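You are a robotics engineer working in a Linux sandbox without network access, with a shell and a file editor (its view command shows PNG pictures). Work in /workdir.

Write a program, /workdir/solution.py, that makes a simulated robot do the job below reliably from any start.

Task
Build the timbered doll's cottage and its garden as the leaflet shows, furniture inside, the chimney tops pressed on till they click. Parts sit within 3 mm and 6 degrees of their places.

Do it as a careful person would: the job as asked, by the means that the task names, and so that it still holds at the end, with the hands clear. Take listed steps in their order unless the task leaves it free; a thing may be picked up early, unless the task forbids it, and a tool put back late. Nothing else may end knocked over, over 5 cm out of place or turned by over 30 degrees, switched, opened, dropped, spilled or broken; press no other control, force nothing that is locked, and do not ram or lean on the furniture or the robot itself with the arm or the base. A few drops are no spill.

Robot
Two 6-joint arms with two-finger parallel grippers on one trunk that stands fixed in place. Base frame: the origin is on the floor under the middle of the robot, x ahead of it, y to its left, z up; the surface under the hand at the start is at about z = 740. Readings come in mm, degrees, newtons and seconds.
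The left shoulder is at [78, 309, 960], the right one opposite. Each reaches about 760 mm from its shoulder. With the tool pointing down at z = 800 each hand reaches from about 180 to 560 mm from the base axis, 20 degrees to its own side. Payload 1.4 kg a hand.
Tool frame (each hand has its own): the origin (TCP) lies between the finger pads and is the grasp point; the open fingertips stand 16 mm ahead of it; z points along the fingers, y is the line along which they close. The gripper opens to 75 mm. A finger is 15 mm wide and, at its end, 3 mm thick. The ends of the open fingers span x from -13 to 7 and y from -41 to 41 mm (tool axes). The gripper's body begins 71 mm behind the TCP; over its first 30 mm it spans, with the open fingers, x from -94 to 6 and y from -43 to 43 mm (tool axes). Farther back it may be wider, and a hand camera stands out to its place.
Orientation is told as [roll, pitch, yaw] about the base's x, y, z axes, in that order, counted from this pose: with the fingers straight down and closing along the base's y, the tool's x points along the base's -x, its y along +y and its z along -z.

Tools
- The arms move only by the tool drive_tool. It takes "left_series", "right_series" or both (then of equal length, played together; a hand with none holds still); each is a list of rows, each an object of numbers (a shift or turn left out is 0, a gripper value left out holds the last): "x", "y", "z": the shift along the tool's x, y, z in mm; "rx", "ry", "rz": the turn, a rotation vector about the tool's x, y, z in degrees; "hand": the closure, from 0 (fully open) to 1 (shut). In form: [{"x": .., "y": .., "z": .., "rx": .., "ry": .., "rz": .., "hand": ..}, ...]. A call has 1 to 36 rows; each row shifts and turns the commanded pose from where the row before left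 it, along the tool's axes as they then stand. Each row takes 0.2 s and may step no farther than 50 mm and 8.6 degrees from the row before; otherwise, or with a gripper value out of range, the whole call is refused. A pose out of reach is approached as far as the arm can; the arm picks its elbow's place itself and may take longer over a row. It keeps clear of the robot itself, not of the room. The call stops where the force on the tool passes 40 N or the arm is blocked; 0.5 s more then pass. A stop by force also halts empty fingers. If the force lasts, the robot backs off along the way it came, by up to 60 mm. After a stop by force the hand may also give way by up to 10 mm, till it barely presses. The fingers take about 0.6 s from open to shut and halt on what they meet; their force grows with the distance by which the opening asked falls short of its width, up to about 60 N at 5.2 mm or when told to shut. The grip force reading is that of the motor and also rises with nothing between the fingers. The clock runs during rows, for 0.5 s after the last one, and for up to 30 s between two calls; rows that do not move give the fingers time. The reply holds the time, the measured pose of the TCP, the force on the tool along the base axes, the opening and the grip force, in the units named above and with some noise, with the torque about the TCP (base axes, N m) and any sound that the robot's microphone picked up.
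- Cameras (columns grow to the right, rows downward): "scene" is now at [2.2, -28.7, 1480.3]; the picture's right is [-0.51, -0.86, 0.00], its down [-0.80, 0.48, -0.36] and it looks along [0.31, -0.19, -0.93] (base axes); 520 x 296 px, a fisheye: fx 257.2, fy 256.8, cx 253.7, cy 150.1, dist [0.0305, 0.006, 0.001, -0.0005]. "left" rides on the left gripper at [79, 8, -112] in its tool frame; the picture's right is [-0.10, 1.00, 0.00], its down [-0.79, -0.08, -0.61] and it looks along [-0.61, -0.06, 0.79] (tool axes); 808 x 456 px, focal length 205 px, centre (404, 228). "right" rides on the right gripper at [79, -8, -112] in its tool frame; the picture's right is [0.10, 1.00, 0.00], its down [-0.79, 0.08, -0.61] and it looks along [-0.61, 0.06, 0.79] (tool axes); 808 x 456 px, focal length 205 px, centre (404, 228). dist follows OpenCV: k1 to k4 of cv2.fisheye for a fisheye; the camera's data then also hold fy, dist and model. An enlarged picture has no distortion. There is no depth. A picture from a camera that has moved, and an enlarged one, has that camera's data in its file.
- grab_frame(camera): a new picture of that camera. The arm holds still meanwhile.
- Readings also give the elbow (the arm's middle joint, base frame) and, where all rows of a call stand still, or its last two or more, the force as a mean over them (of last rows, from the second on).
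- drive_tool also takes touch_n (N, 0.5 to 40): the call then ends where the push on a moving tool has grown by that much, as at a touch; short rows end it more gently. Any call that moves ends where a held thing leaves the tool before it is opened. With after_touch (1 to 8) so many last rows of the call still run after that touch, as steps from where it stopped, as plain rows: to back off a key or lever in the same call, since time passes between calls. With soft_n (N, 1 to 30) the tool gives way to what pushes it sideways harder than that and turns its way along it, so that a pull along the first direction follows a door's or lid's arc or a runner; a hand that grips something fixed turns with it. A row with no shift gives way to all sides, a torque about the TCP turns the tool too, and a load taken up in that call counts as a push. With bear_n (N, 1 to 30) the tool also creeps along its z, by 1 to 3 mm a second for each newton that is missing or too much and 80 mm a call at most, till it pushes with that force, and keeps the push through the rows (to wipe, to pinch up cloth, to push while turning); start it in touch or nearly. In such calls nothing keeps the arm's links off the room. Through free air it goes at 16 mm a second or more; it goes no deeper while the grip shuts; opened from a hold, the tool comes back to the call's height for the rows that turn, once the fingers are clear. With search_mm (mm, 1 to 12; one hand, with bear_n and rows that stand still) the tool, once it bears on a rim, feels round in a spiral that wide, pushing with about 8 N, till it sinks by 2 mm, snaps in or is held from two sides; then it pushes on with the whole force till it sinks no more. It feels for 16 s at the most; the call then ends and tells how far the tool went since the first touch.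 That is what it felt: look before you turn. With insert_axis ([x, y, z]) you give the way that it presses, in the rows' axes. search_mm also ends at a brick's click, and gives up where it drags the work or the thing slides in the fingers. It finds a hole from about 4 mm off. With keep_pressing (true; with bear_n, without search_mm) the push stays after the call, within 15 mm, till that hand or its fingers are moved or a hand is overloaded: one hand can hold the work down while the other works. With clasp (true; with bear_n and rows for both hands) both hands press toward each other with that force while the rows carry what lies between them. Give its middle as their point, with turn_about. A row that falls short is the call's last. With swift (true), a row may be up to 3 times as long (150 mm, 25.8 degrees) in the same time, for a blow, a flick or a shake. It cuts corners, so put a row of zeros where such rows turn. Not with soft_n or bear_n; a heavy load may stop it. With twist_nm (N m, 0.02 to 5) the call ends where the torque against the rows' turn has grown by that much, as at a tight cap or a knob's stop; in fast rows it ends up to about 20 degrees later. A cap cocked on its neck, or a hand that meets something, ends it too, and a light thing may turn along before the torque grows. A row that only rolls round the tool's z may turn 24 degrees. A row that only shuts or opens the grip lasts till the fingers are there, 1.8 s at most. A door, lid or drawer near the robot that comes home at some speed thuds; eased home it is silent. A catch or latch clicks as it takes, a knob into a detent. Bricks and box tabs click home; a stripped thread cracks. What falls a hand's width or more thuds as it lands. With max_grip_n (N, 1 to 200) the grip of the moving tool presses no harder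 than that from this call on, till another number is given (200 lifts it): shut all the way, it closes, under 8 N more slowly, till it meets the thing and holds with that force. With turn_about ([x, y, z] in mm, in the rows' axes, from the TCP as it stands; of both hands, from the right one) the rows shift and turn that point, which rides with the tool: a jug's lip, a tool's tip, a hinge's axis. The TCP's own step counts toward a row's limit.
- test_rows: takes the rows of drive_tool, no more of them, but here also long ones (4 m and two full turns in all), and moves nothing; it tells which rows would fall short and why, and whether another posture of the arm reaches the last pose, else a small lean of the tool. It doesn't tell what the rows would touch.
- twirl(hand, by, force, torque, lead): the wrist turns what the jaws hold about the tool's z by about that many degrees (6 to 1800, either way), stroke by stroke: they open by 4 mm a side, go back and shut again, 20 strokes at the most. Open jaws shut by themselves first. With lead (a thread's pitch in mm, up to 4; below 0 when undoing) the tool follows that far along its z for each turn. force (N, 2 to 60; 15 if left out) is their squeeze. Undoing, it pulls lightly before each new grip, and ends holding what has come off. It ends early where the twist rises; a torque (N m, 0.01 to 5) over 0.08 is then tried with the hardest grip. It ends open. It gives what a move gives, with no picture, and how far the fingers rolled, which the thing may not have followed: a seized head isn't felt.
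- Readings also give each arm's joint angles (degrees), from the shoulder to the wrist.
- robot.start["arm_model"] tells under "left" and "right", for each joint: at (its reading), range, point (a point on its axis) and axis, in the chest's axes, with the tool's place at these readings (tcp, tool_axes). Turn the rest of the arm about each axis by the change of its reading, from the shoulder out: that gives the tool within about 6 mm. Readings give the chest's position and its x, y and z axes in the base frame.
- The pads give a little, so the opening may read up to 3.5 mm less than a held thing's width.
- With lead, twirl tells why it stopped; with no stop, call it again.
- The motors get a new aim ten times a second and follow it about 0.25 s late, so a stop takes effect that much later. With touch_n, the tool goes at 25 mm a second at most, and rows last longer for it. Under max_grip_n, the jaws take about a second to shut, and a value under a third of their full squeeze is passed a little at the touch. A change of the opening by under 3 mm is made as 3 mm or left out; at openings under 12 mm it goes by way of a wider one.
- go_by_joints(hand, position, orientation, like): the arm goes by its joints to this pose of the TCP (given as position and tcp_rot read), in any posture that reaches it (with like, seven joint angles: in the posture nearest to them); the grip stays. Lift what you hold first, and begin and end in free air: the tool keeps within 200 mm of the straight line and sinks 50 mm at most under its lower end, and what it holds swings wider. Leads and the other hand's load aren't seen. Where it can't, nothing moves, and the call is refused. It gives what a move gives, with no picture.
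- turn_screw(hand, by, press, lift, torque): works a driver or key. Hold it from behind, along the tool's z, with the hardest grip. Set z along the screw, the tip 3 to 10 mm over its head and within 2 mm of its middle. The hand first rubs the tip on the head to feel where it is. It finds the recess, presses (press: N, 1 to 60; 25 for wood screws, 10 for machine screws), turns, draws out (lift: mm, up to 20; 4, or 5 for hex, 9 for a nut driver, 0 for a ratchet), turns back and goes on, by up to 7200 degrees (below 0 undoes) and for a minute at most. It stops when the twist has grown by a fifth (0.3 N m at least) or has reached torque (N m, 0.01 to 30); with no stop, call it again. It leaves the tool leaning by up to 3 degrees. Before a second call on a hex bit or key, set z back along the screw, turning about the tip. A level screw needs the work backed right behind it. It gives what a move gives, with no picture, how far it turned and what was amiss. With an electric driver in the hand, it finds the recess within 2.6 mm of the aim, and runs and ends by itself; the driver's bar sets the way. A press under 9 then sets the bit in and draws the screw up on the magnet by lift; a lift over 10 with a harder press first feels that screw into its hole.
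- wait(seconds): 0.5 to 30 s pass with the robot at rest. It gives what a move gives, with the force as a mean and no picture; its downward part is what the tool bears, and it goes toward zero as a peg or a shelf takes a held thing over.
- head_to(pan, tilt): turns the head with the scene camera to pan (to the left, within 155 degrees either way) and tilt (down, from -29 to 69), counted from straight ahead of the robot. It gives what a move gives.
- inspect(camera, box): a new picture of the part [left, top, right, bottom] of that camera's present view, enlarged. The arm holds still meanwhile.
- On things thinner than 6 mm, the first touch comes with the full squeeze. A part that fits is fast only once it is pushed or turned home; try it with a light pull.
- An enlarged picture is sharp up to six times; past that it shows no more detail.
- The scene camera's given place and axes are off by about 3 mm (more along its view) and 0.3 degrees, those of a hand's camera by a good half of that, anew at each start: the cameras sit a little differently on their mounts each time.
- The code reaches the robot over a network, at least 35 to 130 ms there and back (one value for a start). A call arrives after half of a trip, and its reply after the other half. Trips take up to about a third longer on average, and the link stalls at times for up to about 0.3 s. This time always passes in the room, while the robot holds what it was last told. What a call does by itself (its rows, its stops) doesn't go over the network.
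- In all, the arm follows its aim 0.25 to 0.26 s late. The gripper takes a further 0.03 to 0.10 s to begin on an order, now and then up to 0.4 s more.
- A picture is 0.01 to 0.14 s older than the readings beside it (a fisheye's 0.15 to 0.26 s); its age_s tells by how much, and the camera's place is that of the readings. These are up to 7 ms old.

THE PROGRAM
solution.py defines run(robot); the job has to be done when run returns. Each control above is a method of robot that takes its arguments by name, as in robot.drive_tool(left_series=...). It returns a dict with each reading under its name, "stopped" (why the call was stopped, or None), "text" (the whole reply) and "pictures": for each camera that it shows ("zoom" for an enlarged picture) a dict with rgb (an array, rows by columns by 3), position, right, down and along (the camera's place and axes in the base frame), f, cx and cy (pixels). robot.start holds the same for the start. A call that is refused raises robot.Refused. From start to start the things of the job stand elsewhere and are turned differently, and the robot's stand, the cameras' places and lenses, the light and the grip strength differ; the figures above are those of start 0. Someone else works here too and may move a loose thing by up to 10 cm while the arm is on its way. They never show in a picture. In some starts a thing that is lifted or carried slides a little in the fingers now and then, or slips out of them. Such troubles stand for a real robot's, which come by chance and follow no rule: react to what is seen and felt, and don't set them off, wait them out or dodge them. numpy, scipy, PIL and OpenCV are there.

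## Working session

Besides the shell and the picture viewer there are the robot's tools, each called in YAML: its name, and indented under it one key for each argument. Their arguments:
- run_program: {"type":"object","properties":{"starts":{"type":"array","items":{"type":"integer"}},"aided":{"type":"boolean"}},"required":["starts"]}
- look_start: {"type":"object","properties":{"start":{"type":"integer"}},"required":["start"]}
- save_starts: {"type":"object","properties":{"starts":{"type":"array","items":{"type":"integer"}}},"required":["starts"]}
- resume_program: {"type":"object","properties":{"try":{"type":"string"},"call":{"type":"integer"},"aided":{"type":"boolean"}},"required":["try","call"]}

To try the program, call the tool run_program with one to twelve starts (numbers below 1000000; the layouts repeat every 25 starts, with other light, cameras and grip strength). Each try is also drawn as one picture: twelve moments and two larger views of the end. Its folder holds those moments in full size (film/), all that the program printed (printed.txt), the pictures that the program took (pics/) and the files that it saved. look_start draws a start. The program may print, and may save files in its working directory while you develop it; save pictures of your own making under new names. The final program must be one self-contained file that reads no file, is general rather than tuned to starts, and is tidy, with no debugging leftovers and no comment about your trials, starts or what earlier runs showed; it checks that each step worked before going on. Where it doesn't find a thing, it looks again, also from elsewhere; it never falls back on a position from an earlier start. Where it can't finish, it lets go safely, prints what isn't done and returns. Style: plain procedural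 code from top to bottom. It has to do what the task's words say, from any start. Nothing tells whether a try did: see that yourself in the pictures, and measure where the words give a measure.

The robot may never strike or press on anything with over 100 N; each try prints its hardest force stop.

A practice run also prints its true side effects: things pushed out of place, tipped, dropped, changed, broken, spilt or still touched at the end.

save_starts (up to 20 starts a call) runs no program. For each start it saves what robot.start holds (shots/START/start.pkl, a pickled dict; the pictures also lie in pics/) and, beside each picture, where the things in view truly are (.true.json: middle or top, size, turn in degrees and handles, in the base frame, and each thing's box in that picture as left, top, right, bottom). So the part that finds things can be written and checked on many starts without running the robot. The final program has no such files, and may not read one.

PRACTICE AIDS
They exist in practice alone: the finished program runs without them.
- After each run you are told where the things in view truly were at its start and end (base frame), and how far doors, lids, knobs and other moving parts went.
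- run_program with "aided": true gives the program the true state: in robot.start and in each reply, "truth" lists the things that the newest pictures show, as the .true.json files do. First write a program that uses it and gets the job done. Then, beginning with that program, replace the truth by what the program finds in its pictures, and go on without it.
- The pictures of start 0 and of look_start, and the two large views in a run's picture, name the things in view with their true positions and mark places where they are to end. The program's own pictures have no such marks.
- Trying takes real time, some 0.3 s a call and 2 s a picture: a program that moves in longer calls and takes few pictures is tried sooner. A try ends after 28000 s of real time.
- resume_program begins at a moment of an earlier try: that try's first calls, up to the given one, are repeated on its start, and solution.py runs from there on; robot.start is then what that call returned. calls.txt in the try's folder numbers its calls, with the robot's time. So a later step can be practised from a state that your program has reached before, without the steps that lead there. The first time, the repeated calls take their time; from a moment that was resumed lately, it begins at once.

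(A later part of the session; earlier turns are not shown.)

```bash
cd /workdir; ls; wc -l src/*.py; cat dev/go.sh; cat solution.py | head -50
```

```text
dev
pics
runs
shots
solution.py
src
start0
tab.py
v
   171 src/a_geom.py
   238 src/b_kit.py
   233 src/c_see.py
   164 src/d_arm.py
   147 src/e_plan.py
   330 src/e_route.py
   133 src/f_move.py
   164 src/g_look.py
   301 src/h_find.py
   274 src/i_work.py
    78 src/y_run.py
  2233 total
#!/bin/bash
# go.sh "python kwargs for dev_run"
cat > /workdir/solution.py <<X
import sys; sys.path.insert(0,'/workdir/dev')
from lib import *
def run(robot): dev_run(robot,$1)
X
import sys; sys.path.insert(0,'/workdir/dev')
from lib import *
def run(robot): dev_run(robot,)
```

```bash
cd /workdir; cat src/a_geom.py src/b_kit.py
```

```text
import cv2
import numpy as np
from scipy.spatial import ConvexHull
from scipy.spatial.transform import Rotation

# ---------------------------------------------------------------------------
# Poses: 4 x 4 matrices, millimetres; angles in degrees unless named otherwise
# ---------------------------------------------------------------------------

DOWN = np.diag([-1.0, 1.0, -1.0])
X, Y, Z = np.eye(3)


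def unit(v):
    v = np.asarray(v, float)
    return v / (np.linalg.norm(v, axis=-1, keepdims=True) + 1e-12)


def rodrigues(radians):
    return cv2.Rodrigues(np.array(radians, float))[0]


def turn(axis, degrees):
    return rodrigues(unit(axis) * np.radians(degrees))


def rotvec(R):
    return Rotation.from_matrix(R).as_rotvec()


def pose(p=(0, 0, 0), R=None):
    T = np.eye(4)
    T[:3, 3] = p
    if R is not None:
        T[:3, :3] = R
    return T


def flat_pose(x, y, z=0.0, yaw=0.0):
    return pose((x, y, z), turn(Z, yaw))


def inverse(T):
    return pose(-T[:3, :3].T @ T[:3, 3], T[:3, :3].T)


def apply(T, points):
    return np.asarray(points, float) @ T[:3, :3].T + T[:3, 3]


def shifted(T, shift):
    return pose(T[:3, 3] + shift, T[:3, :3])


def turned(T, R, about):
    return pose(about + R @ (T[:3, 3] - about), R @ T[:3, :3])


def nudged(T, twist):
    """T moved by a twist: a shift and a turn in radians about its own origin."""
    return pose(T[:3, 3] + twist[:3], rodrigues(twist[3:]) @ T[:3, :3])


def twist_between(A, B):
    """The twist that takes pose A to pose B."""
    return np.r_[B[:3, 3] - A[:3, 3], rotvec(B[:3, :3] @ A[:3, :3].T)]


def gap(A, B):
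    """Distance and angle between two poses."""
    d = twist_between(A, B)
    return np.linalg.norm(d[:3]), np.degrees(np.linalg.norm(d[3:]))


def yaw_of(T):
    return np.degrees(np.arctan2(T[1, 0], T[0, 0]))


def angle_between(a, b):
    return np.degrees(np.arccos(np.clip(unit(a) @ unit(b), -1, 1)))


# ---------------------------------------------------------------------------
# Shapes: unions of coloured convex solids
# ---------------------------------------------------------------------------

MAX_PLANES = 26


def solid(points, colour, smooth=False):
    """The convex hull of points, as planes and edges."""
    points = np.asarray(points, float)
    hull = ConvexHull(points)
    planes = []
    for plane in hull.equations:
        if not any(np.abs(plane - known).max() < 1e-4 for known in planes):
            planes.append(plane)
    edges = []
    for i, neighbours in enumerate(hull.neighbors):
        for j in neighbours[neighbours > i]:
            a, b = hull.equations[i, :3], hull.equations[j, :3]
            if a @ b < 0.9999:
                ends = np.intersect1d(hull.simplices[i], hull.simplices[j])
                edges.append((points[ends[0]], points[ends[1]], a, b, smooth and a @ b > 0.8))
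    planes += [planes[0]] * (MAX_PLANES - len(planes))
    return {"points": points[hull.vertices], "planes": np.array(planes), "edges": edges,
            "colour": np.array(colour, float)}


def block(x0, x1, y0, y1, z0, z1, colour):
    return solid([(x, y, z) for x in (x0, x1) for y in (y0, y1) for z in (z0, z1)], colour)


def box(x, y, dx, dy, z0, z1, colour):
    return block(x - dx / 2, x + dx / 2, y - dy / 2, y + dy / 2, z0, z1, colour)


def circle(x, y, z, radius, n=20):
    a = np.arange(n) * 2 * np.pi / n
    return np.c_[x + radius * np.cos(a), y + radius * np.sin(a), np.full(n, z)]


def cone(x, y, r0, r1, z0, z1, colour, n=20):
    return solid(np.r_[circle(x, y, z0, r0, n), circle(x, y, z1, r1, n)], colour, True)


def disc(x, y, radius, z0, z1, colour, n=20):
    return cone(x, y, radius, radius, z0, z1, colour, n)


def ring(x, y, inner, outer, z0, z1, colour, n=16):
    rims = [circle(x, y, z, r, n) for z in (z0, z1) for r in (inner, outer)]
    return [solid([rim[k] for rim in rims for k in (i - 1, i)], colour, True) for i in range(n)]


def frame(x, y, dx, dy, wall, z0, z1, colour):
    """Four walls around a pocket of dx by dy."""
    return ([box(x + s * (dx + wall) / 2, y, wall, dy + 2 * wall, z0, z1, colour) for s in (-1, 1)]
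            + [box(x, y + s * (dy + wall) / 2, dx, wall, z0, z1, colour) for s in (-1, 1)])


def skin(solids, spacing):
    """Points all over the surface of solids, their corners among them."""
    found = [s["points"] for s in solids]
    for s in solids:
        for a, b, c in s["points"][ConvexHull(s["points"]).simplices]:
            n = int(2 * max(np.linalg.norm(b - a), np.linalg.norm(c - a)) / spacing) + 1
            u, v = np.mgrid[:n + 1, :n + 1].reshape(2, -1, 1) / n
            found.append((a + u * (b - a) + v * (c - a))[(u + v)[:, 0] < 1.001])
    points = np.concatenate(found)
    return points[np.unique(np.round(points / spacing), axis=0, return_index=True)[1]]


def shape(solids, spacing=1.5):
    """Packs solids into arrays, with sample points along their edges."""
    samples = []
    for s in solids:
        for a, b, n0, n1, smooth in s["edges"]:
            length = np.linalg.norm(b - a)
            count = max(1, int(length / spacing))
            for k in range(count if length > 0.8 else 0):
                samples.append(np.r_[a + (b - a) * (k + 0.5) / count, (b - a) / length, n0, n1,
                                     smooth, length / count, (k * 0.618 + len(samples) // 97 * 0.37) % 1])
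    samples = np.array(samples)
    low = np.array([s["points"].min(0) for s in solids])
    high = np.array([s["points"].max(0) for s in solids])
    return {"planes": np.array([s["planes"] for s in solids]), "low": low, "high": high,
            "colours": np.array([s["colour"] for s in solids]),
            "points": np.concatenate([s["points"] for s in solids]),
            "at": samples[:, :3], "along": samples[:, 3:6], "sides": samples[:, 6:12].reshape(-1, 2, 3),
            "smooth": samples[:, 12] > 0, "length": samples[:, 13], "lot": samples[:, 14]}


# ---------------------------------------------------------------------------
# The kit. Its frame lies on the mat under the middle of the cottage, x to the
# back, y to the left. A part's frame lies in the middle of its underside.
# ---------------------------------------------------------------------------

GRASS, PINE, STONE, OAK = (103, 130, 60), (178, 142, 92), (172, 161, 137), (91, 64, 43)
MAT, EARTH, BRASS, PLASTER = (139, 116, 92), (113, 92, 68), (155, 108, 32), (262, 248, 214)
BEAM, RED, GLASS, BRICK = (98, 71, 48), (180, 87, 65), (110, 130, 140), (183, 105, 75)
SLATE, TILE, PINK, CLAY = (119, 119, 122), (188, 102, 74), (216, 151, 151), (203, 121, 79)
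LEAF, BARK, CASK, BLUE = (90, 123, 67), (84, 58, 39), (150, 104, 64), (80, 96, 124)
WHITE, CAP, SOOT, STEEL = (225, 210, 184), (163, 150, 127), (58, 50, 42), (85, 85, 82)
TABLE = (215, 203, 180)
MASK = (-1, -1, -1)  # the colour of what pictures are not asked about

TABLE_Z, LAWN_Z, POST_Z = -9.0, 13.6, 71.6
LOFT_Z = POST_Z + 5
ROOF_Z = 71.0
STUB_Z = ROOF_Z + 69.4
CAP_Z = STUB_Z + 24
MAT_BOX = (-254.0, 65.7, -389.6, 389.6)
TABLE_FRONT = -290.0


def lathe(profile, colour):
    """A turned shape from pairs of radius and height."""
    return [cone(0, 0, a[0], b[0], a[1], b[1], colour) for a, b in zip(profile, profile[1:])]


def prism(outline, x0, x1, colour):
    return solid([(x, y, z) for x in (x0, x1) for y, z in outline], colour)


def painted(y0, y1, z0, z1, colour):
    return block(-2.1, 2.1, y0, y1, z0, z1, colour)


def foot(dx, dy, inset, height, colour):
    """The bevelled lower end of a part."""
    return solid([(a * (dx / 2 - less), b * (dy / 2 - less), z) for a in (-1, 1) for b in (-1, 1)
                  for less, z in ((inset, 0), (0, height))], colour)


def wall_solids(length, studs=(), sill=True):
    end = length / 2 - 3.5
    return ([box(0, 0, 4, length, 2, 57.6, PLASTER), foot(4, length, 1, 2, PLASTER), painted(-end, end, 52, 56, BEAM)]
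            + [painted(-end, end, z, z + 4, BEAM) for z in (2, 16) if sill]
            + [painted(y - 1.9, y + 1.9, 6, 52, BEAM) for y in studs])


def gable_solids():
    return [prism([(-41, 8), (41, 8), (0, 49)], -2, 2, PLASTER), box(0, 0, 4, 60, 0, 8, PLASTER),
            painted(-14, 14, 30.8, 34, BEAM), painted(-37, 37, 8, 11.4, BEAM)]


def fence_solids():
    outline = [(-2.1, 8), (2.1, 8), (-2.1, 26), (2.1, 26), (0, 29)]
    return ([box(0, 0, 4, 62, 0, 8, WHITE), box(0, 0, 2.5, 60, 18, 21.5, WHITE)]
            + [prism([(7 * k + y, z) for y, z in outline], -2, 2, WHITE) for k in range(-4, 5)])


def loft_solids():
    solids = [box(0, 0, 96, 156, 0, 5, PINE), box(0, 0, 40, 5, 5, 29, PLASTER)] + frame(0, 33, 22, 38, 3, 5, 8, BLUE)
    for y in (-70, 70):
        solids += [box(0, y + s * 3.95, 61.2, 3.1, 5, 13, OAK) for s in (-1, 1)]
        solids += [solid([(s * x, y + dy, z) for dy in (-5.5, 5.5)
                          for x, z in ((30.6, 5), (45, 5), (45, 7.5), (39.5, 13), (30.6, 13))], OAK) for s in (-1, 1)]
    return solids


def roof_solids():
    slabs = [solid([(s * x, y, z) for y in (-82, 82) for x, z in ((57.4, 2.4), (55, 0), (0, 59.6), (0, 54.8))], SLATE)
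             for s in (-1, 1)]
    peg = [(a * w, b * w - 48, z) for a in (-1, 1) for b in (-1, 1) for w, z in ((5, 69.4), (5, 76), (3.8, 78))]
    return slabs + [box(0, 0, 8, 163.2, 55.6, 68, TILE), box(0, -48, 20, 22, 49.6, 69.4, BRICK), solid(peg, PINE)]


def chimney_solids():
    pegs = [cone(0, y, 2.5, r, z0, z1, PINE, 12) for y in (-10, 10) for r, z0, z1 in ((2.5, 24, 29.4), (1.5, 29.4, 31))]
    return [box(0, 0, 20, 22, 0, 20, BRICK), box(0, 0, 22, 34, 20, 24, CAP)] + pegs


def post_solids():
    solids = []
    for sx in (-1, 1):
        for sy in (-1, 1):
            pieces = ((-2.5, 6, -2.5, 6), (-6, -2.5, 2.5, 6), (2.5, 6, -6, -2.5), (-6, -2.5, -6, -2.5))
            solids += [block(sx * (40 + a), sx * (40 + b), sy * (70 + c), sy * (70 + d), LAWN_Z, POST_Z, OAK)
                       for a, b, c, d in pieces]
            solids.append(disc(sx * 40, sy * 70, 2, POST_Z, POST_Z + 4, BRASS, 12))
        solids += [box(x, sx * 20, dx, dy, LAWN_Z, POST_Z, OAK)
                   for x, dx, dy in ((-44.25, 3.5, 12), (-40, 5, 5), (-35.75, 3.5, 12))]
    return solids


def garden_solids():
    z = LAWN_Z
    return ([box(-28, 0, 170, 250, 0, z - 0.1, GRASS), box(0, 0, 80, 140, z - 0.1, z, PINE),
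             block(-112, -44, -11, 11, z - 0.1, z, STONE)]
            + frame(15, 28, 20, 44, 3, z, z + 4, OAK) + frame(0, -41, 38, 18, 3, z, z + 4, STONE)
            + frame(-100, 52, 4.7, 64.3, 3.6, z, z + 8, STONE) + frame(-100, -52, 4.7, 64.3, 3.6, z, z + 8, STONE)
            + ring(-36, -103, 10.9, 14.2, z, z + 4, STONE) + ring(-28, 106.2, 3.9, 8.4, z, z + 11.6, EARTH))


def holder_solids(x, y, length, height):
    end = length / 2 + 7
    return ([box(x + s * 5.3, y, 5.8, 2 * end, 0, height, PINE) for s in (-1, 1)]
            + [box(x, y + s * (end - 3), 4.8, 6, 0, height, PINE) for s in (-1, 1)])


def kind(solids, faces, turns=(0, 180)):
    """A kind of part. Faces are what the pads may take: the axis they close along and a box.

    Turns are those about z that leave it the same; a turned part has none listed.
    """
    form = shape(solids)
    size = np.ptp(form["points"], axis=0).max()
    volumes = [ConvexHull(s["points"]).volume for s in solids]
    return {"shape": form, "skin": skin(solids, max(2.5, size / 25)), "size": size, "turns": turns,
            "centre": (form["points"].min(0) + form["points"].max(0)) / 2,
            "middle": np.average([s["points"].mean(0) for s in solids], 0, volumes),
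            "faces": [(axis, np.reshape(b, (3, 2))) for axis, b in faces]}


def wall_kind(solids, length):
    return kind(solids, [(axis, (-2, 2, -length / 2, length / 2, 0, 57.6)) for axis in (0, 2)])


KINDS = {
    "stair": kind([block(-9, 9, 6 * k - 21, 21, 7 * k, 7 * k + 7, PINE) for k in range(7)],
                  [(0, (-9, 9, -21, 21, 0, 49)), (1, (-9, 9, 15, 21, 42, 49)), (1, (-9, 9, -21, 21, 0, 7)),
                   (2, (-9, 9, 15, 21, 0, 49))], (0,)),
    "fireplace": kind([box(0, 0, 36, 16, 0, 22.5, BRICK), box(0, 0, 36.4, 16.4, 22.5, 26.3, OAK),
                       box(0, 0, 24, 16, 26.3, 46, BRICK), box(0, 0, 20, 16.2, 3.7, 19, SOOT)],
                      [(1, (-12, 12, -8, 8, 0, 46)), (0, (-12, 12, -8, 8, 26.3, 46)), (0, (-18, 18, -8, 8, 0, 26.3)),
                       (2, (-12, 12, -8, 8, 0, 46))]),
    "side wall": wall_kind(wall_solids(74, (-12, 12)), 74),
    "long wall": wall_kind(wall_solids(134, (-48, -24, 0, 24, 48)), 134),
    "door": wall_kind(wall_solids(34, sill=False) + [painted(-11, 11, 0, 46.1, RED)], 34),
    "window": wall_kind(wall_solids(44) + [painted(-8.4, 8.4, 26.6, 43, GLASS)], 44),
    "loft": kind(loft_solids(), [(1, (-20, 20, -2.5, 2.5, 5, 29)), (2, (-48, 48, -60, 60, 0, 5))], (0,)),
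    "cot": kind([block(-10, 10, -18, 15.6, 0, 8, OAK), block(-10, 10, 15.6, 18, 0, 17, OAK),
                 block(-6.8, 6.8, 7.4, 14.7, 8, 11.5, WHITE), block(-9.4, 9.4, -17.3, 6, 8, 11.7, PINK)],
                [(0, (-10, 10, -18, 18, 0, 10)), (1, (-10, 10, -18, 18, 0, 8)), (1, (-10, 10, 15.6, 18, 10, 17)),
                 (2, (-9, 9, -17, 6, 0, 11.7))], (0,)),
    "gable": kind(gable_solids(), [(0, (-2, 2, -41, 41, 0, 49)), (1, (-2, 2, -30, 30, 0, 8)), (2, (-2, 2, -3, 3, 0, 49))]),
    "roof": kind(roof_solids(), [(0, (-4, 4, -37, 81, 56, 68)), (1, (-5, 5, -53, -43, 69.4, 76)),
                                 (1, (-10, 10, -59, -37, 52, 69.4)), (0, (-10, 10, -59, -37, 52, 69.4))], (0,)),
    "chimney": kind(chimney_solids(), [(0, (-11, 11, -17, 17, 10, 24)), (1, (-11, 11, -17, 17, 10, 24)),
                                       (0, (-10, 10, -11, 11, 0, 20)), (1, (-10, 10, -11, 11, 0, 20))]),
    "pot": kind(lathe([(6, 0), (6, 2), (5.5, 3), (5.25, 12), (6, 13), (6, 15)], CLAY) + [disc(0, 0, 4, 15, 15.1, SOOT)],
                [(0, (-6, 6, -1, 1, 0, 15))], ()),
    "barrel": kind(lathe([(9.3, 0), (10.6, 8.7), (10.6, 16.3), (9.3, 25)], CASK), [(0, (-10.6, 10.6, -1, 1, 5, 20))], ()),
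    "tree": kind(lathe([(1.9, 0), (3.5, 2.5), (3.5, 36.5)], BARK)
                 + lathe([(5, 36.5), (13.1, 41.5), (16.1, 53), (13.2, 64.5), (4.9, 70.6)], LEAF),
                 [(0, (-3.5, 3.5, -1, 1, 3, 36)), (0, (-16.1, 16.1, -1, 1, 48, 58))], ()),
    "fence": kind(fence_solids(), [(0, (-2, 2, -31, 31, 0, 27)), (1, (-2, 2, -31, 31, 0, 8)), (2, (-2, 2, -29, 29, 0, 29))]),
}

# The leaflet's steps in order: the kind of part, its place, and how deep it is sunk into what takes it.
STEPS = [
    ("stair", flat_pose(15, 28, LAWN_Z), 4), ("fireplace", flat_pose(0, -41, LAWN_Z), 4),
    ("long wall", flat_pose(40, 0, LAWN_Z), 58),
    ("side wall", flat_pose(0, -70, LAWN_Z, 90), 58), ("side wall", flat_pose(0, 70, LAWN_Z, 90), 58),
    ("door", flat_pose(-40, 0, LAWN_Z), 58),
    ("window", flat_pose(-40, -45, LAWN_Z), 58), ("window", flat_pose(-40, 45, LAWN_Z), 58),
    ("loft", flat_pose(0, 0, POST_Z), 4),
    ("cot", flat_pose(0, 33, LOFT_Z), 3),
    ("gable", flat_pose(0, 70, LOFT_Z, 90), 8), ("gable", flat_pose(0, -70, LOFT_Z, 90), 8),
    ("roof", flat_pose(0, 0, ROOF_Z), 6),
    ("chimney", flat_pose(0, -48, STUB_Z), 8.6),
    ("pot", flat_pose(0, -38, CAP_Z), 7), ("pot", flat_pose(0, -58, CAP_Z), 7),
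    ("barrel", flat_pose(-36, -103, LAWN_Z), 4), ("tree", flat_pose(-28, 106.2, LAWN_Z), 11.6),
    ("fence", flat_pose(-100, 52, LAWN_Z), 8), ("fence", flat_pose(-100, -52, LAWN_Z), 8),
]
BEARERS = {"cot": "loft", "gable": "loft", "roof": "loft", "chimney": "roof", "pot": "chimney"}
CLICKING = ("chimney", "pot")

# The holders that are fixed to the mat: what they are made for, their place, the slot's length and depth.
HOLDERS = [("long wall", 33.6, 232, 134, 13), ("side wall", -70.4, 200, 74, 13), ("side wall", -18.4, 200, 74, 13),
           ("door", -18.4, 320, 34, 13), ("window", -70.4, 320, 44, 13), ("window", -122.4, 182, 44, 13),
           ("gable", -126.4, -215, 60, 7.8), ("gable", -74.4, -215, 60, 7.8),
           ("fence", -156.4, 55, 62, 9.8), ("fence", -156.4, -55, 62, 9.8)]

FIXED = ([(shape(solids), np.eye(4)) for solids in
          [garden_solids(), post_solids(), [block(*MAT_BOX, TABLE_Z, 0, MAT)],
           [box(-216.5, 45, 20, 20, 0, 14, PINE), disc(-216.5, 45, 4, 14, 14.1, OAK)]]
          + [holder_solids(*holder[1:]) for holder in HOLDERS]])


# ---------------------------------------------------------------------------
# The robot's own shape
# ---------------------------------------------------------------------------

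# Sections of a finger: z, its rear edge and its thickness. The front edge is straight.
FINGER = [(16, -5, 1.9), (8, -13, 3.2), (-4, -23.5, 5.2), (-16, -33.5, 8.5), (-30, -47.5, 14.5),
          (-42, -62, 19.5), (-52, -90, 23.5), (-62, -94, 23.5)]
FINGER_FRONT = 6.3


def finger_solids(side, colour, grow=0.0):
    sections = [[(x, side * y, z + grow) for x in (rear - grow, FINGER_FRONT + grow) for y in (-grow, thick + grow)]
                for z, rear, thick in FINGER]
    return [solid(a + b, colour) for a, b in zip(sections, sections[1:])] + [
        block(-94, FINGER_FRONT, 0, side * 24, -70, -62, colour)]


PALM = [block(-96, 7, -44, 44, -84, -61, MASK), disc(-44, 0, 31, -175, -84, MASK, 12),
        block(-96, -72, -16, 16, -105, -84, MASK), block(-15, 75, -14, 14, -126, -114, MASK),
        block(70, 102, -23, 23, -135, -102, MASK)]
LINKS = [block(-42, 42, -45, 45, 60, 309, MASK), block(-55, 55, -45, 45, -45, 292, MASK),
         block(-88, 35, -42, 42, -38, 106, MASK)]
WRIST = np.array([-44, 0, -166.3])

FINGER_SHAPES = [shape(finger_solids(side, STEEL)[:-1]) for side in (-1, 1)]
FINGER_MASKS = [shape(finger_solids(side, MASK, 0.7), 50) for side in (-1, 1)]
PALM_MASK, LINK_MASKS = shape(PALM, 50), [shape([link], 50) for link in LINKS]
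FINGER_SKIN = np.r_[skin(finger_solids(1, MASK)[:3], 2.5), skin(finger_solids(1, MASK)[3:], 7)]
PALM_SKIN, LINK_SKINS = skin(PALM, 16), [skin([link], 40) for link in LINKS]
HAND_CORNERS = np.array([[x, side * y, z, 1] for side in (-1, 1) for x, y, z in
                         ((6, 4, 16), (-5, 4, 16), (-94, 40, -58), (100, 22, -104), (-44, 45, -200))])
FINGER_SWEEP = np.concatenate([skin(finger_solids(1, MASK)[k:k + 2], spacing) for k, spacing in ((0, 3.5), (2, 7), (4, 11))])
FINGER_SWEEP[:, 1] += np.where(FINGER_SWEEP[:, 1] > 0.5, 3, 0.1)
FINGER_SWEEP = np.r_[FINGER_SWEEP, FINGER_SWEEP * [1, -1, 1]]
PALM_SWEEP = np.r_[PALM_SKIN, skin(PALM, 40) - 35 * Z]
HAND_OUTLINE = np.array([(x, side * y, z) for side in (-1, 1) for z in (16, 10, 4, -3, -10, -18, -27, -38, -50, -62)
                         for x in np.linspace(np.interp(z, *np.array(FINGER)[::-1, :2].T), FINGER_FRONT, 3)
                         for y in (0.1, 6 + np.interp(z, *np.array(FINGER)[::-1, ::2].T))]
                        + [(x, y, z) for x, z in ((-96, -84), (-75, -175), (7, -84), (102, -102), (102, -135), (60, -114)) for y in (-20, 20)])

# Where the arms must not go: the table, the leaning leaflet behind the mat, and the room's right side.
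EASEL = solid([(x, y, z) for y in (-290, 290) for x, z in ((78, TABLE_Z), (240, 270), (400, 270), (400, TABLE_Z))], MASK)
LEAFLET = shape([EASEL], 999)
ROOM = shape([block(TABLE_FRONT, 900, -900, 900, -200, TABLE_Z, MASK), block(-900, 900, -900, -665, -200, 900, MASK), EASEL], 999)
# The robot's platform and the mast of its head, in the base frame.
PLATFORM = (160, 146)  # how far ahead it ends, and how high it stands over the mat
TRUNK = shape([block(-300, 160, -420, 420, 500, 895, MASK), block(-300, 40, -70, 70, 895, 1600, MASK)], 999)
```

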